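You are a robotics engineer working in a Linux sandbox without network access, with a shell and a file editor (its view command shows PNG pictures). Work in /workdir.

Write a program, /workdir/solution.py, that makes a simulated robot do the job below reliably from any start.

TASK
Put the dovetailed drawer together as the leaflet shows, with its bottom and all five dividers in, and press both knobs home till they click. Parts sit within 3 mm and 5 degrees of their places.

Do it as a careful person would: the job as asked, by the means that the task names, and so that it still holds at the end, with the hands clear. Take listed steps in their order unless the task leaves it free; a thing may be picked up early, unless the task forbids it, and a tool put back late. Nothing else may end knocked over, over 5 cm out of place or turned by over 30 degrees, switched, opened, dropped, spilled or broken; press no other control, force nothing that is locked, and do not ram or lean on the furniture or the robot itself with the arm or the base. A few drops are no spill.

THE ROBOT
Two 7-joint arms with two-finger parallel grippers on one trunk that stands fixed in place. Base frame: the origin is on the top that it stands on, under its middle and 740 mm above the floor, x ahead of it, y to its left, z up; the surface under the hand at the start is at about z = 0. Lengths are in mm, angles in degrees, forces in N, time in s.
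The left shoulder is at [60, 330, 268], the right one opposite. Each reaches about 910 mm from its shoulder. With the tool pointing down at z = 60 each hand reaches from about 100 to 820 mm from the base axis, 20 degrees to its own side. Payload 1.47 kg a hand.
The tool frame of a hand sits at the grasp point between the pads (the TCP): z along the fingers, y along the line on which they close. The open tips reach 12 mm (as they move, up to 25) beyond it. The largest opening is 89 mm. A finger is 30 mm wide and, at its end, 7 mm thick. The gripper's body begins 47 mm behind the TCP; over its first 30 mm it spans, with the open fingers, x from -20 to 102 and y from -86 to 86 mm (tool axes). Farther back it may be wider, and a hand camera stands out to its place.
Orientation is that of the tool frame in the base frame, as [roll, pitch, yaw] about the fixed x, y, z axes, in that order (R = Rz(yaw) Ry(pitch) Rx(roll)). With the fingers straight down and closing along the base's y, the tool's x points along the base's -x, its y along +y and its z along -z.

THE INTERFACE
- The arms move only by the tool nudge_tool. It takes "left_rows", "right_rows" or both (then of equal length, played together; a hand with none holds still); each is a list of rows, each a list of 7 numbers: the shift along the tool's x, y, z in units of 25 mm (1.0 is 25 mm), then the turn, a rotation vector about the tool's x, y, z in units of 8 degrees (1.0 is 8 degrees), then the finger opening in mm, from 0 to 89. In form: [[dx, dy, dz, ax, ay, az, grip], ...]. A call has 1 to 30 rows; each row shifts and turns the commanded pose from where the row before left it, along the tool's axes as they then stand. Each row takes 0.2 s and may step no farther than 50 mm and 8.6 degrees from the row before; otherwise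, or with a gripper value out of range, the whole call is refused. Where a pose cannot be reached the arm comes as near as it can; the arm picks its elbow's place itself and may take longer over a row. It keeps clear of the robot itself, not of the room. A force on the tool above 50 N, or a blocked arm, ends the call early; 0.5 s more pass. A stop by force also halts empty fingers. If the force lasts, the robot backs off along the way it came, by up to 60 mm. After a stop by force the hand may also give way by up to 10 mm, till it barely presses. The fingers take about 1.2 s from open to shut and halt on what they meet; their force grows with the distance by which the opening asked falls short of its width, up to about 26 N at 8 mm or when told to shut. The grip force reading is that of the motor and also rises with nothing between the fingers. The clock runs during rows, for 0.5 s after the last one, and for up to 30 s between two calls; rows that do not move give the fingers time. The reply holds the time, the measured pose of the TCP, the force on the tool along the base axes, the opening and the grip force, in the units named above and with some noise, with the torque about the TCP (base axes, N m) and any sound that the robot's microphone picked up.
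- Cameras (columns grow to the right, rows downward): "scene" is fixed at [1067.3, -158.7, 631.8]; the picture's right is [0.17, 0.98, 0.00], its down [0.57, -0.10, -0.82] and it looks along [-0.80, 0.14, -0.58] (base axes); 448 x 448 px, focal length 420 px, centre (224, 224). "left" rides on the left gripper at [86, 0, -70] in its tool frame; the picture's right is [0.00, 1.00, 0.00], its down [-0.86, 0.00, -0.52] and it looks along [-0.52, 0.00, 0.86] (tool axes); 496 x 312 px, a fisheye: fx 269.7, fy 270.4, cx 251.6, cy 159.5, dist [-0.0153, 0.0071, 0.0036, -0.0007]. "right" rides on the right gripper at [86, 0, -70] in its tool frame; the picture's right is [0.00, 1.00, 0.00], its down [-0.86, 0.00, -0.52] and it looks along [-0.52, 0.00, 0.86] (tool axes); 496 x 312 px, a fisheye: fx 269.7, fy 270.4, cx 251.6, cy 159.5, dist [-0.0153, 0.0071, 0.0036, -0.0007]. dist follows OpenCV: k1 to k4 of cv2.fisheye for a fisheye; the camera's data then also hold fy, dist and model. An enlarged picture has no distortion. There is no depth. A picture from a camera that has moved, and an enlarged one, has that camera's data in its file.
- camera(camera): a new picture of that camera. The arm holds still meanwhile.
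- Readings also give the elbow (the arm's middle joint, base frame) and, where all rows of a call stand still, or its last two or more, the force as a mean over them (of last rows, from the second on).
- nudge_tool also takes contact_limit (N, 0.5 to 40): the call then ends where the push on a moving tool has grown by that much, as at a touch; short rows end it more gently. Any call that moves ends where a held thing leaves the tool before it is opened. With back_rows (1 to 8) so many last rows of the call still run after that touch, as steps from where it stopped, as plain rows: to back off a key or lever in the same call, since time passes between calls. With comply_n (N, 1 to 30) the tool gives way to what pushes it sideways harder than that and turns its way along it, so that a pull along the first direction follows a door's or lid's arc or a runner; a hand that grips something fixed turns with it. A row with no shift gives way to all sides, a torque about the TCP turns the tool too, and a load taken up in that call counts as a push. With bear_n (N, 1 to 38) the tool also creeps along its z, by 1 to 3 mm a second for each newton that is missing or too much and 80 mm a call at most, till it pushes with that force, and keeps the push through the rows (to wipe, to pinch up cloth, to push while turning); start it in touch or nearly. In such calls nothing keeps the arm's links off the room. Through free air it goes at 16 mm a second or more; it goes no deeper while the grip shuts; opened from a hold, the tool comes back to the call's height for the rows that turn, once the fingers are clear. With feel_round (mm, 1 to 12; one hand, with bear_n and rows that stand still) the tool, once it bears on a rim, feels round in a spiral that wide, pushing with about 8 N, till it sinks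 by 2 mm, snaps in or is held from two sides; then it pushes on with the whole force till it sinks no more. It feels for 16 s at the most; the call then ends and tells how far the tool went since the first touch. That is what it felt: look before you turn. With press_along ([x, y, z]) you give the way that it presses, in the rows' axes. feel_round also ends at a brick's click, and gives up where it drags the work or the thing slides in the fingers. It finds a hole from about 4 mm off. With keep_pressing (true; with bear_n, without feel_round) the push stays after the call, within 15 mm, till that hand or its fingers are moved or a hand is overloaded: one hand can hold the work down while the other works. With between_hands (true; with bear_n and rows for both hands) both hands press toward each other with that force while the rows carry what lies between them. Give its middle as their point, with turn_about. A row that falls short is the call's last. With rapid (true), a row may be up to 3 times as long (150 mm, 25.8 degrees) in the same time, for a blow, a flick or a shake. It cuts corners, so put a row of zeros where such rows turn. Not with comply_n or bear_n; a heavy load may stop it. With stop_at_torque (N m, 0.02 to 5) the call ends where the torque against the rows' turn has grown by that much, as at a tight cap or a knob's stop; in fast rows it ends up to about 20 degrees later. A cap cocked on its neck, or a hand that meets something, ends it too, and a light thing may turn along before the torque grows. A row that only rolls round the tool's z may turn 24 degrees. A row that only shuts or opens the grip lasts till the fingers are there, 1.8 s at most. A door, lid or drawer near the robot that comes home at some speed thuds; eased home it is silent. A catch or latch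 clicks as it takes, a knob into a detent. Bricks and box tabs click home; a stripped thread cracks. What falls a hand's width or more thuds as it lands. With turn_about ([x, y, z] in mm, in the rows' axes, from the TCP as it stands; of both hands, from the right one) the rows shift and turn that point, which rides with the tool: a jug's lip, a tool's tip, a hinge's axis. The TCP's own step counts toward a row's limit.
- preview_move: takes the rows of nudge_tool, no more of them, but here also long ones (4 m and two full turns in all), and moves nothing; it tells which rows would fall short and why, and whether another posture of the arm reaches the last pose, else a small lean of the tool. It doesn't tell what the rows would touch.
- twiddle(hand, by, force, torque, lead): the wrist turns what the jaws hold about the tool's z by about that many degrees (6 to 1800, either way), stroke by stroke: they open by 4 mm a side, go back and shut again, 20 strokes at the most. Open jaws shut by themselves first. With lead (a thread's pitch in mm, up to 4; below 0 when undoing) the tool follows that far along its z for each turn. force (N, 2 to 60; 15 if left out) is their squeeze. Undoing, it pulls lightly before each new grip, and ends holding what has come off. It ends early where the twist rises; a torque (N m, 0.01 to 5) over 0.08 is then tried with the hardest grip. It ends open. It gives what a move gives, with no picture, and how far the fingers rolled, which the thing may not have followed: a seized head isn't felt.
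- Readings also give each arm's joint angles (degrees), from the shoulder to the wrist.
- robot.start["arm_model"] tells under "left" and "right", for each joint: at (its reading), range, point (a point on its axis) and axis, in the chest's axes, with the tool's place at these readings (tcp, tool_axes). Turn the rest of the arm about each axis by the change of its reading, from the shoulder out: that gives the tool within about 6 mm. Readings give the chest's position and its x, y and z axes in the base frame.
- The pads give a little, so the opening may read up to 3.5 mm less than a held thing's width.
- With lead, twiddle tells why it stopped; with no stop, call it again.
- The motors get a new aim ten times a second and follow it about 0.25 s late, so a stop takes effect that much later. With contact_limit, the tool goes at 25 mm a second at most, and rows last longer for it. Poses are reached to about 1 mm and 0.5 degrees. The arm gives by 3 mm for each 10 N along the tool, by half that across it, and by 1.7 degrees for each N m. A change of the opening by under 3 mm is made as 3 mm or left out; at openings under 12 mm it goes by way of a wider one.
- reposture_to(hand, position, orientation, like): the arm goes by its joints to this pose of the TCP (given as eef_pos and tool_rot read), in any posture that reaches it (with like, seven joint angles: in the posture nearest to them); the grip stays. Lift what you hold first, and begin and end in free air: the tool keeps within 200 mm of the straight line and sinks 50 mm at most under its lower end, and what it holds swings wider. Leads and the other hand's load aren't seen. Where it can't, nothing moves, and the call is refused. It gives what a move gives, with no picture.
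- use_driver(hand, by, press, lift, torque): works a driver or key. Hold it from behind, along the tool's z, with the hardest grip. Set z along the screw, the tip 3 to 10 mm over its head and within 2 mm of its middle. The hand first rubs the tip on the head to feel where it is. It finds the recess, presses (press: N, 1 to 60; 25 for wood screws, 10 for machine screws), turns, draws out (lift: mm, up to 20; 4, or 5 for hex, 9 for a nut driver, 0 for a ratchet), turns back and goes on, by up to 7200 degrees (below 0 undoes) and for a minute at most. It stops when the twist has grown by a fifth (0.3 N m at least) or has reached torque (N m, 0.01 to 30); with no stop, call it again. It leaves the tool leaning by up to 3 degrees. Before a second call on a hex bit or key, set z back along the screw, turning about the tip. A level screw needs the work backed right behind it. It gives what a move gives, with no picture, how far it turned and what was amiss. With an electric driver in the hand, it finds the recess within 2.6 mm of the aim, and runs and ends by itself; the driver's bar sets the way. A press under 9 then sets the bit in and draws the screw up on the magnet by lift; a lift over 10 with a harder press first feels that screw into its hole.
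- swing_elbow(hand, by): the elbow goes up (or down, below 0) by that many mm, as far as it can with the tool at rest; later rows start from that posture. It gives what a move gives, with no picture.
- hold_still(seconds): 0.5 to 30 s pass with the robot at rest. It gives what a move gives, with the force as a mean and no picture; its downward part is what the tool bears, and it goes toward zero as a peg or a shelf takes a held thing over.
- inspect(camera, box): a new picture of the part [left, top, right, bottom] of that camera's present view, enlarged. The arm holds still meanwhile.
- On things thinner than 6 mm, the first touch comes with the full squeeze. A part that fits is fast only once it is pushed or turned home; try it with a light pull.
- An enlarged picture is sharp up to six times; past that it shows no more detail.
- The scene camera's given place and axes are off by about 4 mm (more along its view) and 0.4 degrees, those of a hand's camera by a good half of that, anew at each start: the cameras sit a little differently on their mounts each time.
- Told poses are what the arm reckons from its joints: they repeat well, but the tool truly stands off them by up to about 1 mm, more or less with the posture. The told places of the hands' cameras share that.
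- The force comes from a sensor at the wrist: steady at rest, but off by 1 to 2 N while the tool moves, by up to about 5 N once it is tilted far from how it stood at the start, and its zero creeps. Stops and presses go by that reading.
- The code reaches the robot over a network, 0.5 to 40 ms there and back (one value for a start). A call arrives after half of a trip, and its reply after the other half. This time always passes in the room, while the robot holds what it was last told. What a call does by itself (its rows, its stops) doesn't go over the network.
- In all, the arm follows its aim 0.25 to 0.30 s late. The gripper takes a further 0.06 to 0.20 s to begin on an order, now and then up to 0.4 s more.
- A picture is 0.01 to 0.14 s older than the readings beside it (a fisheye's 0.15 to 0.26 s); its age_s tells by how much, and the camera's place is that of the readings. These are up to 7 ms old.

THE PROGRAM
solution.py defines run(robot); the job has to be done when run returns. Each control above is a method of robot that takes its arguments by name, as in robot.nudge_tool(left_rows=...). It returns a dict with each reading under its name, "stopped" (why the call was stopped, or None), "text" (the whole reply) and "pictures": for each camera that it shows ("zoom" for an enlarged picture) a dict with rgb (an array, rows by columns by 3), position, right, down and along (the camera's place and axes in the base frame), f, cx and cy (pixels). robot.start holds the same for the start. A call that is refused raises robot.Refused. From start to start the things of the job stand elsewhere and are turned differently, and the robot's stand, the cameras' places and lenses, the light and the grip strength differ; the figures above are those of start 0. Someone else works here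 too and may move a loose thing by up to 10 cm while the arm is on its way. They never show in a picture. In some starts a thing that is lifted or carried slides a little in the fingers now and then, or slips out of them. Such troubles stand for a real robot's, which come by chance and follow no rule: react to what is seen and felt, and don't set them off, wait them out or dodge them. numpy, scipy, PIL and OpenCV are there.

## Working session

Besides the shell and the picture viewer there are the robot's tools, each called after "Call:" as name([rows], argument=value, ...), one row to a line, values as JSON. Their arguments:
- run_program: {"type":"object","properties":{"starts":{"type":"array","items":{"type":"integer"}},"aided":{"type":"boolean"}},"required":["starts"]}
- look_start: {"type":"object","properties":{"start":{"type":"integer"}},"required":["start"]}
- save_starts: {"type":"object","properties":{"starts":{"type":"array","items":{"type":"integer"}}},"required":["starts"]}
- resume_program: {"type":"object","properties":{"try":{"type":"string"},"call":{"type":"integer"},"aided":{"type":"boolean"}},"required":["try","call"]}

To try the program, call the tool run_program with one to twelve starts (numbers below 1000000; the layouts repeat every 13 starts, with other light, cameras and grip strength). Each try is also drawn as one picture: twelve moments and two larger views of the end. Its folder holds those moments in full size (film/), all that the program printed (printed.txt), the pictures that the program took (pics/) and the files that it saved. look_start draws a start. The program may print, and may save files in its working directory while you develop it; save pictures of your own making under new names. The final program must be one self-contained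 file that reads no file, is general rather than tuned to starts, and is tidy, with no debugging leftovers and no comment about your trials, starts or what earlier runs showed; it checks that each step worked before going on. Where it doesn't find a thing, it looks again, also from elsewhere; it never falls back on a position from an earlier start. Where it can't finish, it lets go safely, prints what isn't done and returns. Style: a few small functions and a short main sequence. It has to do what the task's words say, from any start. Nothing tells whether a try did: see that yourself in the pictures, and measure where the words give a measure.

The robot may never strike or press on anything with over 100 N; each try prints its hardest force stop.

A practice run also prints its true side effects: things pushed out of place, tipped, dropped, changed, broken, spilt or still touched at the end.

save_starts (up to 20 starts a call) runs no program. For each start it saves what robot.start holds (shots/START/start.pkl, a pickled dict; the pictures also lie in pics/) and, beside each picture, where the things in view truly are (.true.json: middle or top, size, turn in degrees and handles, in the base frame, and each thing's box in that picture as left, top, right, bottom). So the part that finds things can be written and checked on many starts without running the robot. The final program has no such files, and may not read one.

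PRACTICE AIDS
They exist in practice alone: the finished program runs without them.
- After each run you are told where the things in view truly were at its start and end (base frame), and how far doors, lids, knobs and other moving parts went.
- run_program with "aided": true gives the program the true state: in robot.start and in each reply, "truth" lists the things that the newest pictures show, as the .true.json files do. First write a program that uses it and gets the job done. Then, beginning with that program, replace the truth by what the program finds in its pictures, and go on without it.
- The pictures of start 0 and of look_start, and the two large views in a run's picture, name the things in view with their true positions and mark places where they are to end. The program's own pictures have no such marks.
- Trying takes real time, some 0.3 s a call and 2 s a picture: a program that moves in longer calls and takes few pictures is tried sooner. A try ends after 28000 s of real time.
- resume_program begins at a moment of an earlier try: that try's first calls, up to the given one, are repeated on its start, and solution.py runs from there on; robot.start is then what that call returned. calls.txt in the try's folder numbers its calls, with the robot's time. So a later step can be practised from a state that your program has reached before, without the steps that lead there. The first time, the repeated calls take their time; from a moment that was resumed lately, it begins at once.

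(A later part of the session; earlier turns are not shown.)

View /workdir/pics/m.png

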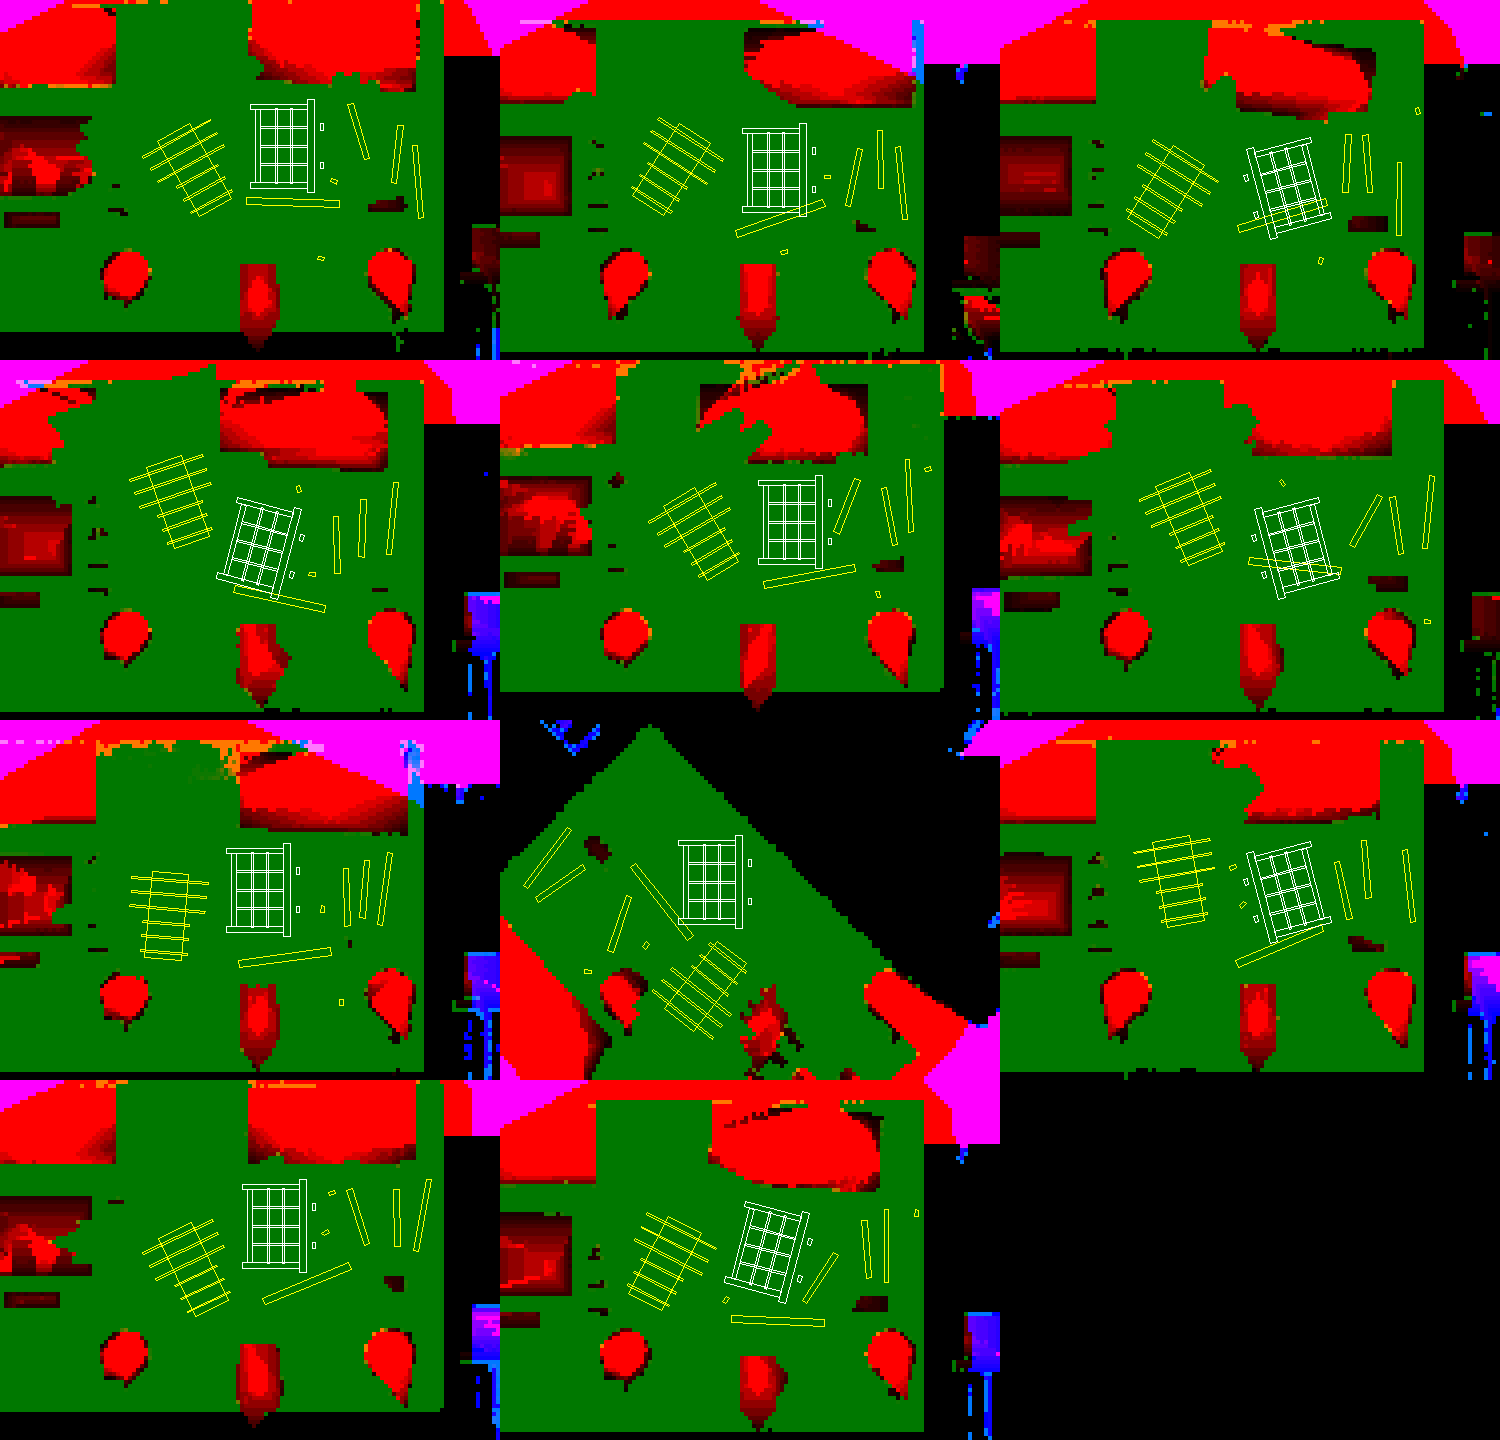

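```bash
cd /workdir && ls -la . src dev && wc -l src/*.py && cat build.py && cat src/a_geom.py src/b_parts.py
```

```text
.:
total 80
drwxr-xr-x  8 agent agent  4096 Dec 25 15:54 .
drwxr-xr-x 22 root  root   4096 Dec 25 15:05 ..
-rw-r--r--  1 agent agent   304 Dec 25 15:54 build.py
drwxr-xr-x  2 agent agent  4096 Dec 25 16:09 dev
-rw-r--r--  1 agent agent   400 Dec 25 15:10 mont.py
drwxr-xr-x  2 agent agent  4096 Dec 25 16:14 pics
drwxr-xr-x 37 agent agent  4096 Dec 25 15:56 runs
drwxr-xr-x 15 agent agent  4096 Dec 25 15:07 shots
-rw-r--r--  1 agent agent   425 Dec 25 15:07 show.py
-rw-r--r--  1 agent agent 33840 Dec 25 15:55 solution.py
drwxr-xr-x  2 agent agent  4096 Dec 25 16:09 src
drwxr-xr-x  3 agent agent  4096 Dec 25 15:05 start0

dev:
total 128
drwxr-xr-x 2 agent agent 4096 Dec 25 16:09 .
drwxr-xr-x 8 agent agent 4096 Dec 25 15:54 ..
-rw-r--r-- 1 agent agent 1143 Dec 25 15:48 dbg.py
-rw-r--r-- 1 agent agent  896 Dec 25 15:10 e1.py
-rw-r--r-- 1 agent agent 1511 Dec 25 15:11 e2.py
-rw-r--r-- 1 agent agent 2423 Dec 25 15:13 e3.py
-rw-r--r-- 1 agent agent 1977 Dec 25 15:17 e4.py
-rw-r--r-- 1 agent agent 2328 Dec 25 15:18 e5.py
-rw-r--r-- 1 agent agent 3210 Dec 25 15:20 e6.py
-rw-r--r-- 1 agent agent 3275 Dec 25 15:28 e7.py
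-rw-r--r-- 1 agent agent 4121 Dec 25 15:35 e8.py
-rw-r--r-- 1 agent agent 1155 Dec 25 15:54 fake.py
-rw-r--r-- 1 agent agent  621 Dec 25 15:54 h1.py
-rw-r--r-- 1 agent agent 3925 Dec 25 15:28 kin.py
-rw-r--r-- 1 agent agent 1281 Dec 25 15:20 kin0.py
-rw-r--r-- 1 agent agent 3096 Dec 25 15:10 lib0.py
-rw-r--r-- 1 agent agent  137 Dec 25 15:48 load.py
-rw-r--r-- 1 agent agent  972 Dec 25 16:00 sv.py
-rw-r--r-- 1 agent agent 1382 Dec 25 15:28 t1.py
-rw-r--r-- 1 agent agent  692 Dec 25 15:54 t2.py
-rw-r--r-- 1 agent agent  575 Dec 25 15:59 t3.py
-rw-r--r-- 1 agent agent  533 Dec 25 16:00 t4.py
-rw-r--r-- 1 agent agent 1526 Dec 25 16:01 t5.py
-rw-r--r-- 1 agent agent 1914 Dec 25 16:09 t6.py
-rw-r--r-- 1 agent agent  566 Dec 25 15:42 truth.py
-rw-r--r-- 1 agent agent 1228 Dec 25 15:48 v1.py
-rw-r--r-- 1 agent agent 1950 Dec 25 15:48 v2.py
-rw-r--r-- 1 agent agent 2051 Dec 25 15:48 v3.py
-rw-r--r-- 1 agent agent  984 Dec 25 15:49 v4.py
-rw-r--r-- 1 agent agent 1451 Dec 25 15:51 v5.py
-rw-r--r-- 1 agent agent  681 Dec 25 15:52 v6.py

src:
total 76
drwxr-xr-x 2 agent agent 4096 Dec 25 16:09 .
drwxr-xr-x 8 agent agent 4096 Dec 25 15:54 ..
-rw-r--r-- 1 agent agent 1362 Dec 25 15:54 a_geom.py
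-rw-r--r-- 1 agent agent 6127 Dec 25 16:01 b_parts.py
-rw-r--r-- 1 agent agent 9220 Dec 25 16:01 c_vision.py
-rw-r--r-- 1 agent agent 3296 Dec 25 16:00 d_chain.py
-rw-r--r-- 1 agent agent 9449 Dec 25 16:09 e_arm.py
-rw-r--r-- 1 agent agent 2517 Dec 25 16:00 f_ground.py
-rw-r--r-- 1 agent agent 3509 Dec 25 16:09 g_cell.py
-rw-r--r-- 1 agent agent 4638 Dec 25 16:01 h_find.py
-rw-r--r-- 1 agent agent 8389 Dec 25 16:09 i_job.py
   51 src/a_geom.py
  122 src/b_parts.py
  180 src/c_vision.py
   60 src/d_chain.py
  162 src/e_arm.py
   42 src/f_ground.py
   76 src/g_cell.py
   92 src/h_find.py
  174 src/i_job.py
  959 total
"""build.py [harness]: concatenates src/*.py (and a dev harness) into solution.py"""
import glob,sys
s=''.join(open(f).read() for f in sorted(glob.glob('/workdir/src/[a-z]_*.py')))
for h in sys.argv[1:]: s+='\n'+open(f'/workdir/dev/{h}.py').read()
open('/workdir/solution.py','w').write(s.rstrip()+'\n')
import cv2
import numpy as np
from scipy import ndimage
from scipy.spatial.transform import Rotation

inv = np.linalg.inv
norm = np.linalg.norm


class Trouble(Exception):
    """A step did not work."""


# ---------------------------------------------------------------- poses (4 x 4, mm and degrees)

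def pose(x=0.0, y=0.0, z=0.0, rx=0.0, ry=0.0, rz=0.0):
    T = np.eye(4)
    T[:3, :3] = Rotation.from_euler("xyz", [rx, ry, rz], degrees=True).as_matrix()
    T[:3, 3] = x, y, z
    return T


def apply(T, points):
    return np.asarray(points, float) @ T[:3, :3].T + T[:3, 3]


def turn_of(R):
    return Rotation.from_matrix(R).as_rotvec()


def yaw_of(T):
    return np.degrees(np.arctan2(T[1, 0], T[0, 0]))


def gap(A, B):
    """Distance and angle between two poses."""
    return norm(A[:3, 3] - B[:3, 3]), np.degrees(norm(turn_of(A[:3, :3].T @ B[:3, :3])))


def between(A, B, step, turn):
    """Poses from A (left out) to B, no farther apart than step and turn."""
    distance, angle = gap(A, B)
    n, spin = max(1, int(np.ceil(max(distance / step, angle / turn)))), turn_of(A[:3, :3].T @ B[:3, :3])
    poses = np.linspace(A, B, n + 1)
    poses[:, :3, :3] = A[:3, :3] @ Rotation.from_rotvec(np.linspace(0 * spin, spin, n + 1)).as_matrix()
    return list(poses[1:])


DOWN = pose(ry=180)  # the tool pointing down, its camera looking along x


# ---------------------------------------------------------------- the parts
# A board has x along it, y through it and z up, from the middle of its lower edge.

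class Body:
    """A rigid thing: edges to see it by, boxes that it fills, and its pose on a parent body."""

    def __init__(self, name, size=None, edges=(), boxes=(), local=None, parent=None):
        self.name, self.size, self.parent = name, size, parent
        self.local = np.eye(4) if local is None else local
        self.pivot = np.eye(4)  # its pose in the axes in which it is likely to shift and turn
        self.boxes = np.reshape(boxes, (-1, 2, 3)).astype(float)
        self.points, self.tangents = np.zeros((0, 3)), np.zeros((0, 3))
        for a, b in np.array(edges, float):
            n = int(max(2, norm(b - a) / (4 if norm(b - a) > 20 else 2)))
            self.points = np.vstack([self.points, a + (np.arange(n)[:, None] + 1) / (n + 1) * (b - a)])
            self.tangents = np.vstack([self.tangents, np.tile((b - a) / norm(b - a), (n, 1))])

    def world(self, fixed=()):
        T = fixed[self] if self in fixed else self.local
        return T if self.parent is None else self.parent.world(fixed) @ T

    def attach(self, parent):
        """Ride on another body from now on, without moving."""
        self.local = self.world() if parent is None else inv(parent.world()) @ self.world()
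        self.parent = parent

    def rides(self, other):
        return self is other or self.parent is not None and self.parent.rides(other)

    def outline(self, eye):
        return self.points, self.tangents


class Knob(Body):
    """A turned knob: x along its axis toward the peg, from the middle of the head's band."""

    PROFILE = np.array([(-7.5, 4), (-6.3, 8.5), (-3.6, 12.4), (3.4, 12.4), (9.6, 7.1), (12, 7), (15.2, 8.4), (17.5, 8.4),
                        (17.5, 4.85), (27.5, 4.85), (29.5, 3.6)])

    LYING = pose(z=12.9, ry=15.5)

    def __init__(self):
        super().__init__("knob", (59, 25, 25), boxes=[((-5, -8, -8), (4, 8, 8)), ((4, -3, -3), (29, 3, 3))])
        self.pivot = self.LYING
        self.points = np.repeat([(-4.0, 0, 0), (12, 0, 0), (27, 0, 0)], 7, axis=0)

    def outline(self, eye):
        """The silhouette as it appears from the eye."""
        a, b = self.PROFILE[:-1], self.PROFILE[1:]
        along, radius = np.vstack([a + s * (b - a) for s in (0.2, 0.5, 0.8)]).T
        dx, dr = np.tile(b - a, (3, 1)).T
        lean = (radius * dx + dr * (eye[0] - along)) / (np.hypot(*eye[1:]) * dx + 1e-9)
        seen = abs(lean) < 0.9
        angle = np.arctan2(eye[2], eye[1]) + np.outer([1, -1], np.arccos(lean[seen]))
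        ring = lambda x, r: np.stack(np.broadcast_arrays(x[seen], r[seen] * np.cos(angle), r[seen] * np.sin(angle)), -1)
        return ring(along, radius).reshape(-1, 3), ring(dx, dr).reshape(-1, 3) / np.tile(np.hypot(dx, dr)[seen], 2)[:, None]


def loop(points):
    return list(zip(points, points[1:] + points[:1]))


def prism(outline, low, high):
    """The edges of an outline in (x, y) that is drawn up from low to high."""
    return (loop([(x, y, low) for x, y in outline]) + loop([(x, y, high) for x, y in outline])
            + [((x, y, low), (x, y, high)) for x, y in outline])


def notch(middle, face, mouth, root, depth):
    """A cut into a face, going toward +x."""
    floor = face - np.sign(face) * depth
    return [(middle - mouth / 2, face), (middle - root / 2, floor), (middle + root / 2, floor), (middle + mouth / 2, face)]


def make_front():
    sockets = notch(-SIDE_X, 9, 8, 11.8, 8.2) + notch(SIDE_X, 9, 8, 11.8, 8.2)
    holes = [edge for x in (-HOLE_X, HOLE_X) for edge in
             loop([(x + 5.2 * np.cos(a), -9, HOLE_Z + 5.2 * np.sin(a)) for a in np.arange(8) * np.pi / 4])]
    return Body("front", (232, 18, 62), prism([(-116, 9)] + sockets + [(116, 9), (116, -9), (-116, -9)], 0, 62) + holes,
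                [((-116, -9, 0), (116, 9, 62))])


def make_side(name, inner):
    """The tail points to -x; inner is the sign of y on the face with the slots and the groove."""
    y, root = 7 * inner, inner
    cuts = sum((notch(s - SIDE_Y, y, 5.6, 5.6, 3.3) for s in LONG_Y), []) + notch(BACK_Y - SIDE_Y, y, 7.5, 10.3, 6.2)
    tail = [(-68, -3.8 * inner), (-76, -5.75 * inner), (-76, 5.75 * inner), (-68, 3.8 * inner)]
    outline = [(-68, y)] + cuts + [(76, y), (76, -y), (-68, -y)] + tail
    groove = [(76, y, 7.1), (76, root, 7.1), (76, root, 12.8), (76, y, 12.8), (-68, y, 12.8), (-68, y, 7.1)]
    return Body(name, (152, 14, 62), prism(outline, 0, 62) + loop(groove), [((-68, -7, 0), (76, 7, 62))])


def make_back():
    end = [(90.8, 6), (90.8, 3.4), (96.5, 4.7), (96.5, -4.7), (90.8, -3.4), (90.8, -6)]
    return Body("back", (193, 12, 50), prism(end + [(-x, -y) for x, y in end], 0, 50), [((-91, -6, 0), (91, 6, 50))])


def make_sheet(name, length, height, slots=(), slot_z=0):
    """A 5 mm board, with 20 mm slots that open at slot_z."""
    x = length / 2
    edges = prism([(-x, 2.5), (x, 2.5), (x, -2.5), (-x, -2.5)], 0, height)
    for wall in [s + d for s in slots for d in (-2.85, 2.85)]:
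        edges += loop([(wall, -2.5, slot_z), (wall, 2.5, slot_z), (wall, 2.5, 20), (wall, -2.5, 20)])[:2]
        edges += [((wall, -2.5, slot_z), (wall, -2.5, 20))]
    return Body(name, (length, 5, height), edges, [((-x, -2.5, 0), (x, 2.5, height))])


def make_rack():
    """The rack, with y toward its far end, and the sheets that stand in it: the bottom, then the dividers."""
    rack = Body("rack", (92, 216, 26), boxes=[((-46, -108, 0), (46, 108, 26))])
    sheets = [make_sheet("bottom", 193, 143)] + [make_sheet("long divider", 188, 40, SHORT_X, 40) for _ in LONG_Y]
    sheets += [make_sheet("short divider", 117, 40, np.subtract(LONG_Y, np.mean(LONG_Y)), 0) for _ in SHORT_X]
    for k, sheet in enumerate(sheets):
        sheet.parent, sheet.local = rack, pose(0, 90 - 36 * k, 12)
    return rack, sheets


# The drawer has x along its front, y to the rear and z up, from the foot of the front's inner face.
SIDE_X, SIDE_Y, BACK_Y, HOLE_X, HOLE_Z = 98, 68, 124, 48, 35
LONG_Y, SHORT_X = (39.3, 78.7), (-45.5, 0, 45.5)
```

```bash
cd /workdir && cat src/c_vision.py src/d_chain.py
```

```text
# ---------------------------------------------------------------- seeing

def camera_pose(picture):
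    T = pose(*picture["position"])
    T[:3, :3] = Rotation.from_matrix(np.transpose([picture[k] for k in ("right", "down", "along")])).as_matrix()
    return T


class View:
    """A picture, with the camera that took it and the poses that the hands had."""

    def __init__(self, picture, camera, hands):
        self.picture, self.camera, self.hands = picture, camera, hands
        r, g, b = np.log(cv2.GaussianBlur(picture["rgb"].astype(np.float32), (0, 0), 0.7) + 25).transpose(2, 0, 1)
        self.tones = np.dstack([(r + 2 * g + b) / 4, 1.3 * (r - b)])

    def prepare(self, bodies, balls):
        """Make a wide view fit for searching: note the table's colour and mask the robot's own body."""
        r, _, b = np.log(cv2.GaussianBlur(self.picture["rgb"].astype(np.float32), (0, 0), 0.8) + 8).transpose(2, 0, 1)
        self.redness, own = r - b, self.covered(bodies, 3).astype(np.uint8)
        for centre, radius in balls:
            seen = apply(self.frame(), centre)
            if seen[2] > radius:
                size = self.picture["f"] * np.arcsin(radius / norm(seen))
                cv2.circle(own, self.project([centre])[0].astype(int).tolist(), int(size), 1, -1)
        self.own = own > 0
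        counts, edges = np.histogram(self.redness[~self.own], 50, (-0.55, -0.05))
        self.camera.table_tones.append(edges[np.argmax(ndimage.gaussian_filter1d(counts, 3, mode="constant"))])
        return self

    def warmth(self):
        """How much redder than the table top each pixel is; NaN where the robot itself is in the way."""
        return np.where(self.own, np.nan, self.redness - np.median(self.camera.table_tones))

    def covered(self, bodies, margin):
        """The pixels that the boxes of these bodies cover, grown by a margin (mm)."""
        mask, corners = np.zeros(self.tones.shape[:2], np.uint8), np.indices((2, 2, 2)).reshape(3, -1).T
        for body in bodies:
            for low, high in body.boxes + np.array([[-margin], [margin]]):
                long = np.arange(3) == np.argmax(high - low)
                for k in range(6):
                    piece = low + np.where(long, (corners + k) / 6, corners) * (high - low)
                    if apply(self.frame(body), piece)[:, 2].min() > 5:
                        cv2.fillConvexPoly(mask, cv2.convexHull(np.rint(self.project(piece, body)).astype(np.int32)), 1)
        return mask > 0

    def frame(self, body=None):
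        """From the body's axes, or the base's, to the camera's."""
        T = inv(self.camera.world(self.hands))
        return T if body is None else T @ body.world(self.hands)

    def project(self, points, body=None):
        p, (x, y, z) = self.picture, apply(self.frame(body), points).T
        if p.get("model") == "fisheye":
            radius = np.hypot(x, y) + 1e-9
            angle = np.arctan2(radius, z)
            scale = angle * np.polyval([*p["dist"][::-1], 1], np.minimum(angle, 1.3) ** 2) / radius
        else:
            scale = 1 / np.maximum(z, 1e-3)
        return np.stack([p["f"] * x * scale + p["cx"] - 0.5, p.get("fy", p["f"]) * y * scale + p["cy"] - 0.5], -1)

    def inside(self, pixels, margin=2):
        return ((pixels > margin) & (pixels < np.array(self.tones.shape[1::-1]) - 1 - margin)).all(-1)

    def hidden(self, points, bodies):
        """Which points (base frame) lie behind a box of these bodies."""
        eye, behind = self.camera.world(self.hands)[:3, 3], np.zeros(len(points), bool)
        for body in bodies:
            T = inv(body.world(self.hands))
            start = apply(T, eye)
            ray = apply(T, points) - start + 1e-9
            for low, high in body.boxes:
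                t = (np.array([low + 0.3, high - 0.3])[:, None] - start) / ray
                behind |= np.maximum(t.min(0).max(1), 0) < np.minimum(t.max(0).min(1), 1)
        return behind


def sample(image, pixels, border=cv2.BORDER_REPLICATE):
    return cv2.remap(image, pixels.astype(np.float32), None, cv2.INTER_LINEAR, borderMode=border)


class Trace:
    """The visible edge points of one body in one view, and the contrast found across each of them."""

    OFFSETS = np.linspace(-1, 1, 61)

    def __init__(self, view, body, bodies, reach):
        self.view, self.body = view, body
        eye = inv(view.frame(body))[:3, 3]
        points, tangents = body.outline(eye)
        pixels = view.project(points, body)
        along = view.project(points + tangents, body) - pixels
        per_mm = view.picture["f"] / norm(points - eye, axis=1)
        keep = view.inside(pixels, 4) & (norm(along, axis=1) > 0.15 * per_mm)
        keep[keep] = ~view.hidden(apply(body.world(view.hands), points[keep]), bodies)
        self.points, self.pixels, self.per_mm = points[keep], pixels[keep], per_mm[keep]
        self.along = along[keep] / norm(along[keep], axis=1)[:, None]
        self.across = self.along[:, ::-1] * (1, -1)
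        self.span = np.maximum(reach * self.per_mm, 2.5)

    def contrast(self):
        line = self.pixels[:, None] + (self.span[:, None] * self.OFFSETS)[..., None] * self.across[:, None]
        step = (np.maximum(self.span / 30, 0.7)[:, None] * self.across)[:, None]
        change = sum(sample(self.view.tones, line + side + step) - sample(self.view.tones, line + side - step)
                     for side in (self.along[:, None], -self.along[:, None]))
        return norm(change, axis=2) * self.view.inside(line)

    def shift(self):
        """How far the points now lie from where they were traced, in spans."""
        return ((self.view.project(self.points, self.body) - self.pixels) * self.across).sum(1) / self.span


def vote(contrast, slopes, start):
    """The step of the unknowns that lays the most points on edges, by a random search."""
    moving = slopes.any(1)
    if not moving.any():
        return 0
    rng, rows, slopes = np.random.default_rng(0), np.arange(moving.sum()), slopes[moving]
    worth = np.pad(contrast[moving] / (contrast[moving] + 0.25), ((0, 0), (1, 1)))
    best = np.zeros(len(start))
    for spread in (1.5, 1, 1, 0.3):
        shape = (700, len(start))
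        steps = best + rng.normal(size=shape) * spread * 0.1 ** rng.integers(0, 3, shape)
        steps[0] = best
        cells = np.clip(np.rint(steps @ slopes.T * 30).astype(int) + 31, 0, 62)
        best = steps[np.argmax(worth[rows, cells].mean(1) - 0.004 * ((steps + start) ** 2).sum(1))]
    return best


def settle(contrast, slopes, start, span, per_mm):
    """The step of the unknowns that best lays the points on the nearest strong edges."""
    peak = np.argmax(contrast[:, 1:-1] * (contrast[:, 1:-1] >= np.maximum(contrast[:, 2:], contrast[:, :-2]))
                     * np.exp(-Trace.OFFSETS[1:-1] ** 2 * 1.5), 1) + 1
    strength, found = contrast[np.arange(len(peak)), peak], Trace.OFFSETS[peak] * span
    slopes, step = slopes * span[:, None], np.zeros(len(start))
    noise = np.hypot(0.5, 0.15 * per_mm)
    for width in (4, 2, 1.5, 1.5):
        weight = strength ** 2 / (strength ** 2 + 0.02) / (1 + ((found - slopes @ step) / noise / width) ** 2) ** 2
        pull = slopes.T * weight / noise ** 2 / 4
        step = np.linalg.solve(pull @ slopes + np.eye(len(start)), pull @ found - start)
    return step, (strength > 0.1) & (abs(found - slopes @ step) < 2 * noise)


def fit(views, bodies, free, search=0, shown=None):
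    """Shift the free bodies till the edges of the shown ones lie on the pictures' edges.

    free gives for each body how unsure its six coordinates are; search is how far (mm) to look first.
    Returns for each shown body the share of its visible edges that was found.
    """
    shown = shown or [b for b in bodies if any(b.rides(f) for f in free) and len(b.points)]
    origin = {b: b.local for b in free}
    unsure = np.array(list(free.values()), float)

    def place(x):
        moves = unsure.copy()
        moves[unsure > 0] *= x
        for body, move in zip(free, moves):
            body.local = origin[body] @ inv(body.pivot) @ pose(*move) @ body.pivot

    x = np.zeros((unsure > 0).sum())
    for reach in ([search, search, search / 3] if search else []) + [2, 1.2, 0.8]:
        traces = [t for t in (Trace(v, b, bodies, reach) for v in views for b in shown) if len(t.points)]
        if not traces:
            return {b: 0 for b in shown}
        contrast, slopes = np.vstack([t.contrast() for t in traces]), []
        for nudge in 0.05 * np.eye(len(x)):
            place(x + nudge)
            slopes.append(np.hstack([t.shift() for t in traces]) / 0.05)
        if reach > 2:
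            for mine in (np.nonzero(unsure)[0] == k for k in range(len(free))):
                x[mine] += vote(contrast, np.transpose(slopes)[:, mine], x[mine])
        else:
            step, found = settle(contrast, np.transpose(slopes), x, np.hstack([t.span for t in traces]),
                                 np.hstack([t.per_mm for t in traces]))
            x = x + step
        place(x)
    owner = np.hstack([[shown.index(t.body)] * len(t.points) for t in traces])
    return {b: found[owner == i].sum() / max((owner == i).sum(), 20) for i, b in enumerate(shown)}


# ---------------------------------------------------------------- the arms

class Chain:
    """Kinematics of one arm; angles in degrees, any number of postures at once."""

    def __init__(self, model, chest):
        self.range = np.array(model["range"])
        self.zero = np.array(model["at"])
        self.axis = np.array(model["axis"]) / norm(model["axis"], axis=1)[:, None]
        self.point = np.array(model["point"]) + chest
        self.tool = pose(*(model["tcp"] + chest))
        self.tool[:3, :3] = Rotation.from_matrix(np.transpose(model["tool_axes"])).as_matrix()
        M = self.links(np.zeros((1, 7)))[0]
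        self.axis = np.einsum("jab,jb->ja", M[:7, :3, :3], self.axis)
        self.point = np.einsum("jab,jb->ja", M[:7, :3, :3], self.point) + M[:7, :3, 3]
        self.tool, self.zero = M[7], np.zeros(7)

    def links(self, q):
        """How each of the seven links has moved from the zero posture, then the tool's pose."""
        a = np.radians(q - self.zero)[..., None, None]
        K = np.cross(np.eye(3), self.axis[:, None, :])
        S = np.tile(np.eye(4), (len(q), 8, 1, 1))
        S[:, :7, :3, :3] += np.sin(a) * K + (1 - np.cos(a)) * (K @ K)
        S[:, :7, :3, 3] = self.point - np.einsum("njab,jb->nja", S[:, :7, :3, :3], self.point)
        S[:, 7] = self.tool
        for j in range(1, 8):
            S[:, j] = S[:, j - 1] @ S[:, j]
        return S

    def solve(self, T, q, steps=40):
        """Postures near q that put the tool at T, and which of them do."""
        for _ in range(steps):
            M = self.links(q)
            tcp = M[:, 7]
            miss = np.hstack([(T[..., :3, 3] - tcp[:, :3, 3]) / 300,
                              turn_of(T[..., :3, :3] @ tcp[:, :3, :3].transpose(0, 2, 1))])
            size = norm(miss, axis=1)
            axis = np.einsum("njab,jb->nja", M[:, :7, :3, :3], self.axis)
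            point = np.einsum("njab,jb->nja", M[:, :7, :3, :3], self.point) + M[:, :7, :3, 3]
            J = np.concatenate([np.cross(axis, tcp[:, None, :3, 3] - point) / 300, axis], axis=2)
            ease = np.radians(np.clip(q, self.range[:, 0] + 12, self.range[:, 1] - 12) - q) * 0.3
            want = miss * np.minimum(1, 0.4 / (size + 1e-9))[:, None] - np.einsum("nja,nj->na", J, ease)
            gain = np.linalg.solve(J.transpose(0, 2, 1) @ J + 2e-4 * np.eye(6), want[..., None])
            q = np.clip(q + np.degrees((J @ gain)[..., 0] + ease), *self.range.T)
        return q, size < 2e-3

    def seeds(self, T):
        """A spread of elbow-up postures that face T."""
        d = T[:3, 3] - 200 * T[:3, 2] - self.point[0]
        facing = np.degrees(np.arctan2(d[1], d[0])) * self.axis[0, 2]
        return np.array([[facing - swing, -20, swing, 130, roll, 70, wrist] for swing in (-90, -40, 0, 40, 90)
                         for roll in (-70, 0, 70) for wrist in (-120, 0, 120)], float)

    def strain(self, q):
        """How awkward postures are: near a stop, wrist straight, or elbow swung far out."""
        margin = np.minimum(q - self.range[:, 0], self.range[:, 1] - q)
        return ((np.maximum(0, 1 - margin / 20) ** 2).sum(1) * 4 + np.maximum(0, 1 - abs(q[:, 5]) / 25) ** 2 * 2
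                + (q[:, 2] / 90) ** 2 + (q[:, 4] / 150) ** 2 + (np.maximum(0, abs(q[:, 1]) - 50) / 40) ** 2)
```

```bash
cd /workdir && cat src/e_arm.py src/f_ground.py src/g_cell.py
```

```text
def hand_shape(opening):
    """Balls (x, y, z, radius) and boxes that cover a hand, in its tool frame."""
    y, tip = opening / 2, np.interp(opening, (25, 40, 60, 89), (25, 24.1, 20.8, 12.4))
    balls = [(0, 0, -70, 24), (86, 0, -70, 24), (55, 0, -95, 24), (-55, 0, -110, 24)]
    boxes = [((-22, -52, -150), (22, 52, -47))]
    for s in (-1, 1):
        balls += [(x, s * (y + out), tip - z, r) for x in (-10, 0, 10) for out, z, r in ((3.5, 4, 4), (6, 16, 7), (6, 29, 7))]
        balls += [(0, s * (y + 13), tip - 45, 14), (0, s * (y + 26), tip - 70, 18), (0, s * 30, -70, 24), (0, s * 15, -105, 42)]
        boxes += [np.sort([(-17, s * (y - 1.5), tip + 2), (17, s * (y + 10), tip - 42)], 0),
                  np.sort([(-12, s * y, tip - 4), (12, s * (y + 17), -50)], 0)]
    return np.array(balls), np.array(boxes)


def spacing(a, b):
    """All distances between two stacks of point sets."""
    return np.sqrt(abs((a ** 2).sum(2)[:, :, None] - 2 * a @ b.transpose(0, 2, 1) + (b ** 2).sum(2)[:, None]))


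class Arm:
    """One arm with its hand and camera: its readings, its moves and what they would run into."""

    def __init__(self, cell, name):
        start = cell.robot.start
        self.cell, self.name, self.hand = cell, name, Body(name)
        self.held, self.busy, self.home, self.halt = None, False, None, None
        self.chain = Chain(start["arm_model"][name], np.array(start["chest position"]))
        self.read(start)
        self.aim, self.grip = self.hand.local, min(89, self.opening)
        self.mount = inv(self.hand.local) @ camera_pose(start["pictures"][name])
        self.camera = Body("camera", local=self.mount, parent=self.hand)
        self.camera.table_tones = []
        _, shoulder, upper, elbow, _, wrist, flange = self.chain.point
        aside, bend = np.array([0, 1.0, 0]), flange - (0, 0, 97)
        tubes = [(0, shoulder * (1, 1, 0.2), shoulder, 62, 4), (1, shoulder + 60 * aside, shoulder + (0, 30, 70), 58, 2),
                 (1, shoulder + (0, 0, 140), upper, 58, 3), (2, upper, elbow, 62, 2), (3, elbow, wrist, 55, 6),
                 (3, elbow + 75 * aside, elbow + (-50, 50, 70), 52, 2), (4, wrist, wrist + 40 * aside, 48, 2),
                 (5, bend, flange, 50, 3)]
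        self.link = np.array([link for link, _, _, _, n in tubes for _ in range(n)])
        self.tubes = np.array([(*p, r) for _, a, b, r, n in tubes for p in np.linspace(a, b, n)])

    def read(self, reply):
        get = lambda key: np.array(reply[f"{self.name}_{key}"])
        self.hand.local = pose(*get("eef_pos"), *get("tool_rot"))
        self.q, self.force, self.opening = get("joint angles"), get("ft_force"), float(get("opening"))
        self.hand.boxes = hand_shape(self.opening)[1]

    @property
    def other(self):
        return next(arm for arm in self.cell.arms if arm is not self)

    def balls(self, q, opening, load=None):
        """Centres and radii of balls that cover the arm in each posture, with the part that it carries."""
        hand = hand_shape(opening)[0]
        if load is not None:
            hand = np.vstack([hand, np.insert(apply(load.local, load.points[::7]), 3, 3, axis=1)])
        balls = np.vstack([self.tubes, hand])
        M = self.chain.links(q)[:, np.r_[self.link, [7] * len(hand)]]
        return np.einsum("nbij,bj->nbi", M[..., :3, :3], balls[:, :3]) + M[..., :3, 3], balls[:, 3]

    def clash(self, q, opening, load=None, bodies=None, other_q=None, margin=0):
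        """How deeply each posture runs into things; 0 where it is clear."""
        centres, radii = self.balls(q, opening, load)
        base, base_radii, centres, radii = centres[:, :6], radii[:6], centres[:, 6:], radii[6:] + margin
        room = np.full(centres.shape[:2], 1e3)
        for body in self.cell.bodies if bodies is None else bodies:
            if body.rides(self.hand) or body is self.other.hand:
                continue
            local = apply(inv(body.world()), centres)
            for low, high in body.boxes:
                out = np.maximum(low - local, local - high)
                room = np.minimum(room, norm(np.maximum(out, 0), axis=2) + np.minimum(out.max(2), 0))
        theirs, sizes = self.other.balls(np.array([self.other.q if other_q is None else other_q]), self.other.opening)
        room = np.minimum(room, (spacing(centres, theirs) - sizes - 10).min(2))
        far = len(self.tubes) - 9
        room[:, far:] = np.minimum(room[:, far:], (spacing(centres[:, far:], base) - base_radii).min(2))
        return (np.maximum(radii - room, 0) ** 2).sum(1) / 25 + self.cell.ground.risk(centres, radii)

    def plan(self, poses, opening, **scene):
        """The cost and the postures of the best way to lead the tool through these poses."""
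        q, ok = self.chain.solve(poses[0], np.vstack([self.chain.seeds(poses[0]), self.q]))
        if not ok.any():
            return 1e4, None
        q, path, cost = q[ok], [], 0
        steps = [poses[0]] + [T for A, B in zip(poses, poses[1:]) for T in between(A, B, 50, 15)]
        for T in steps:
            q, ok = self.chain.solve(T, q, 6)
            cost = np.maximum(cost, 1e4 * ~ok + self.chain.strain(q) + self.clash(q, opening, **scene))
            path.append(q)
        best = np.argmin(cost + abs(q - self.q).max(1) / 400)
        return cost[best], np.array(path)[:, best]

    def route(self, goal):
        """Postures to pass through, straight in the joints, to come to the goal clear of everything."""
        def cost(ways):
            along = np.linspace(0, 1, 12)[:, None]
            q = (ways[:, :-1, None] * (1 - along) + ways[:, 1:, None] * along).reshape(-1, 7)
            clash = self.clash(q, self.opening, self.held, margin=12).reshape(len(ways), -1)
            excess = np.maximum(clash - np.linspace(clash[:, 0], clash[:, -1], clash.shape[1]).T, 0).max(1)
            return excess + norm(np.diff(ways, axis=1), axis=2).sum(1) / 300, excess

        way, rng = np.linspace(self.q, goal, 4), np.random.default_rng(0)
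        for spread in (20, 40, 20, 60, 10, 30, 10, 20):
            if cost(way[None])[1][0] < 1:
                break
            ways = np.tile(way, (40, 1, 1))
            ways[1:, 1:3] += (rng.normal(size=(39, 1, 7)) + rng.normal(size=(39, 2, 7)) / 2) * spread * rng.random((39, 1, 1))
            ways = np.clip(ways, *self.chain.range.T)
            way = ways[np.argmin(cost(ways)[0])]
        return way

    def swing(self, goal):
        """Go by the joints to a posture."""
        way = self.route(goal)
        if np.allclose(way, np.linspace(way[0], goal, 4)):
            way = way[[0, -1]]
        for a, b in zip(way, way[1:]):
            for q in np.linspace(a, b, int(abs(b - a).max() // 70) + 2)[1:]:
                T = self.chain.links(q[None])[0, 7]
                angles = Rotation.from_matrix(T[:3, :3]).as_euler("xyz", degrees=True)
                reply = self.cell.call("reposture_to", hand=self.name, position=T[:3, 3].tolist(),
                                       orientation=angles.tolist(), like=q.tolist())
                self.aim = self.hand.local if reply["stopped"] else T
                if reply["stopped"]:
                    raise Trouble(f"the {self.name} arm was stopped: {reply['stopped']}")

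    def move(self, *poses, step=30, turn=6, grip=None, wait=0, **options):
        """Lead the tool straight through these poses. Returns False if a touch ended the move."""
        self.grip = self.grip if grip is None else grip
        path = [self.aim] + [T for A, B in zip((self.aim, *poses), poses) for T in between(A, B, step, turn)]
        path += path[-1:] * wait
        shifts = [inv(A) @ B for A, B in zip(path, path[1:])]
        rows = [[*(S[:3, 3] / 25).tolist(), *(np.degrees(turn_of(S[:3, :3])) / 8).tolist(), self.grip] for S in shifts]
        for first in range(0, len(rows), 30):
            reply = self.cell.call("nudge_tool", **{f"{self.name}_rows": rows[first:first + 30]}, **options)
            self.aim = path[min(first + 30, len(rows))]
            if reply["stopped"] or gap(self.aim, self.hand.local)[0] > 12:
                self.aim, self.halt = self.hand.local, reply["stopped"] or "it fell short"
                return False
        return True

    def look(self, *spots):
        """Views from the hand's camera: the whole picture, and an enlarged one for each (point, width)."""
        def view(picture):
            hands = {self.hand: camera_pose(picture) @ inv(self.mount), self.other.hand: self.other.hand.local}
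            return View(picture, self.camera, hands)

        self.cell.call("hold_still", seconds=0.5)
        views = [view(self.cell.robot.camera(camera=self.name)["pictures"][self.name])]
        whole, frame = views[0], np.array(views[0].tones.shape[1::-1])
        for point, width in spots:
            half = np.clip(width / 2 * whole.picture["f"] / norm(apply(whole.frame(), point)), 40, frame[1] / 2)
            middle = np.clip(whole.project([point])[0], half, frame - half)
            box = [*(middle - half).tolist(), *(middle + half).tolist()]
            views.append(view(self.cell.robot.inspect(camera=self.name, box=box)["pictures"]["zoom"]))
        return views

    def scan(self):
        """A wide view to search in."""
        balls = [ball for arm in self.cell.arms for ball in zip(arm.balls(arm.q[None], 0)[0][0], arm.tubes[:, 3] - 5)]
        return self.look()[0].prepare([self.cell.stand, self.hand, self.other.hand], balls)


# ---------------------------------------------------------------- the table and what stands on it

class Ground:
    """How high things may stand over each spot: a place is empty if the table or the floor shows through it."""

    CELL, TALL = 10, 280
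    CORNER = np.array([-300, -800, 0])
    SPOTS = np.stack(np.meshgrid(np.arange(-300, 900, 10), np.arange(-800, 800, 10), 0, indexing="ij"), -1)[:, :, 0]

    def __init__(self, room, views=(), known=()):
        self.height = np.full(self.SPOTS.shape[:2], float(self.TALL))
        top, floor = np.zeros((2, *self.height.shape))
        for view in views:
            warmth, behind = view.warmth(), view.covered(known, 7)
            clear = ndimage.binary_opening((warmth < 0.11) | behind, iterations=2)
            for z in (0, 15, 30, 45, 60, 80, 100, 130, 160, 200, 240):
                self.height[(self.lookup(view, clear, z) > 0.5) & (self.height > z)] = z
            top += self.lookup(view, (abs(warmth) < 0.15) | behind, 0)
            floor += self.lookup(view, warmth < -0.28, 0)
        self.table = (top > 0.5) & (floor < 0.5)
        solid = np.arange(0, 420, self.CELL) < self.height[..., None]
        self.field = self.CELL * (ndimage.distance_transform_edt(~solid) - 0.5
                                  - np.minimum(ndimage.distance_transform_edt(solid), 3))
        around = self.SPOTS[ndimage.binary_dilation(ndimage.binary_opening(self.table, iterations=2), iterations=7)]
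        outline = cv2.convexHull(((np.vstack([room, around]) - self.CORNER)[:, 1::-1] / self.CELL).astype(np.int32))
        inside = cv2.fillConvexPoly(np.zeros(top.shape, np.uint8), outline, 1) | (floor > 0.5)
        self.walls = self.CELL * (ndimage.distance_transform_edt(inside) - ndimage.distance_transform_edt(1 - inside))

    def lookup(self, view, image, z):
        pixels = view.project((self.SPOTS + (0, 0, z)).reshape(-1, 3)).reshape(*self.height.shape, 2)
        return sample(image.astype(np.float32), pixels, cv2.BORDER_CONSTANT)

    def at(self, grid, points):
        cells = np.moveaxis((points - self.CORNER) / self.CELL, -1, 0)[:grid.ndim]
        return ndimage.map_coordinates(grid.astype(float, copy=False), cells, order=1, mode="nearest")

    def risk(self, centres, radii):
        """The cost of balls that reach into places not seen to be empty, or to where a wall may be."""
        room = np.minimum(self.at(self.field, centres), self.at(self.walls, centres))
        return (np.maximum(radii - room, 0) ** 2).sum(-1) / 150


HOPELESS = 300


def looking_down(spot, yaw):
    """The pose of a camera at the spot that looks straight down."""
    return pose(*spot, rz=yaw) @ pose(rx=180, rz=-90)


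class Cell:
    """The robot and all that it knows of its table."""

    def __init__(self, robot):
        self.robot = robot
        self.arms = [Arm(self, "left"), Arm(self, "right")]
        self.stand = Body("stand", boxes=[((-70, -44, 0), (80, 44, 130)), ((-22, -22, 0), (22, 22, 900))])
        self.top = Body("table", boxes=[((-2000, -2000, -100), (2000, 2000, -1))])
        self.parts, self.views = [], []
        ring = np.array([(np.cos(a), np.sin(a), 0) for a in np.arange(12) * np.pi / 6])
        self.room = np.vstack([centre + radius * ring for arm in self.arms for centre, radius in
                               ((arm.chain.point[0], 200), (arm.aim[:3, 3], 130), (arm.chain.point[0] + (300, 0, 0), 130))])
        self.ground = Ground(self.room)
        for arm in self.arms:
            arm.home = arm.plan([pose(*(arm.chain.point[0] * (1, 1, 0) + (290, 0, 400))) @ DOWN], 89, other_q=np.zeros(7))[1][0]

    @property
    def bodies(self):
        return self.parts + [self.stand, self.top] + [arm.hand for arm in self.arms]

    def call(self, tool, **arguments):
        try:
            reply = getattr(self.robot, tool)(**arguments)
        except self.robot.Refused as refusal:
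            raise Trouble(f"a move was refused: {refusal}") from refusal
        for arm in self.arms:
            arm.read(reply)
        return reply

    def rest(self, arm):
        if abs(arm.q - arm.home).max() > 5:
            arm.swing(arm.home)

    def go(self, arm, poses, opening):
        """Swing an arm to the last of these poses, in a posture from which it can go back through them all."""
        if not arm.other.busy:
            self.rest(arm.other)
        cost, path = arm.plan(poses, opening)
        if cost > HOPELESS:
            raise Trouble(f"the {arm.name} arm finds no clear way")
        arm.swing(path[-1])

    def survey(self):
        """Look down on the table from a net of places, going outward as far as the table is seen to go."""
        spots = [np.array([x, y, 450.0]) for x in (130, 330, 530) for y in range(-600, 700, 200)]
        self.views, near = [], np.indices((15, 15, 1)).reshape(3, -1).T * 10 - (70, 70, 0)
        for arm in sorted(self.arms, key=lambda a: a.aim[2, 3]):
            arm.move(pose(z=max(0, 340 - arm.aim[2, 3])) @ arm.aim, grip=89, wait=1)
            self.views.append(arm.scan())
        self.rest(self.arms[1])
        for arm, side in zip(self.arms, (1, -1)):
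            mine = [s for s in spots if s[1] * side >= 0 and norm(s[:2]) > 150]
            while True:
                self.ground = Ground(self.room, self.views, self.parts)
                ready = [s for s in mine if self.ground.at(self.ground.table, s + near).mean() > 0.25]
                if not ready:
                    break
                spot = min(ready, key=lambda s: norm(s - arm.camera.world()[:3, 3]))
                mine = [s for s in mine if s is not spot]
                facing = np.degrees(np.arctan2(*(spot - arm.chain.point[0])[1::-1]))
                plans = [arm.plan([looking_down(spot, facing + yaw) @ inv(arm.mount)], 89) for yaw in (0, 60, -60, 180)]
                cost, path = min(plans, key=lambda plan: plan[0])
                if cost < 12:
                    arm.swing(path[0])
                    self.views.append(arm.scan())
            self.rest(arm)
```

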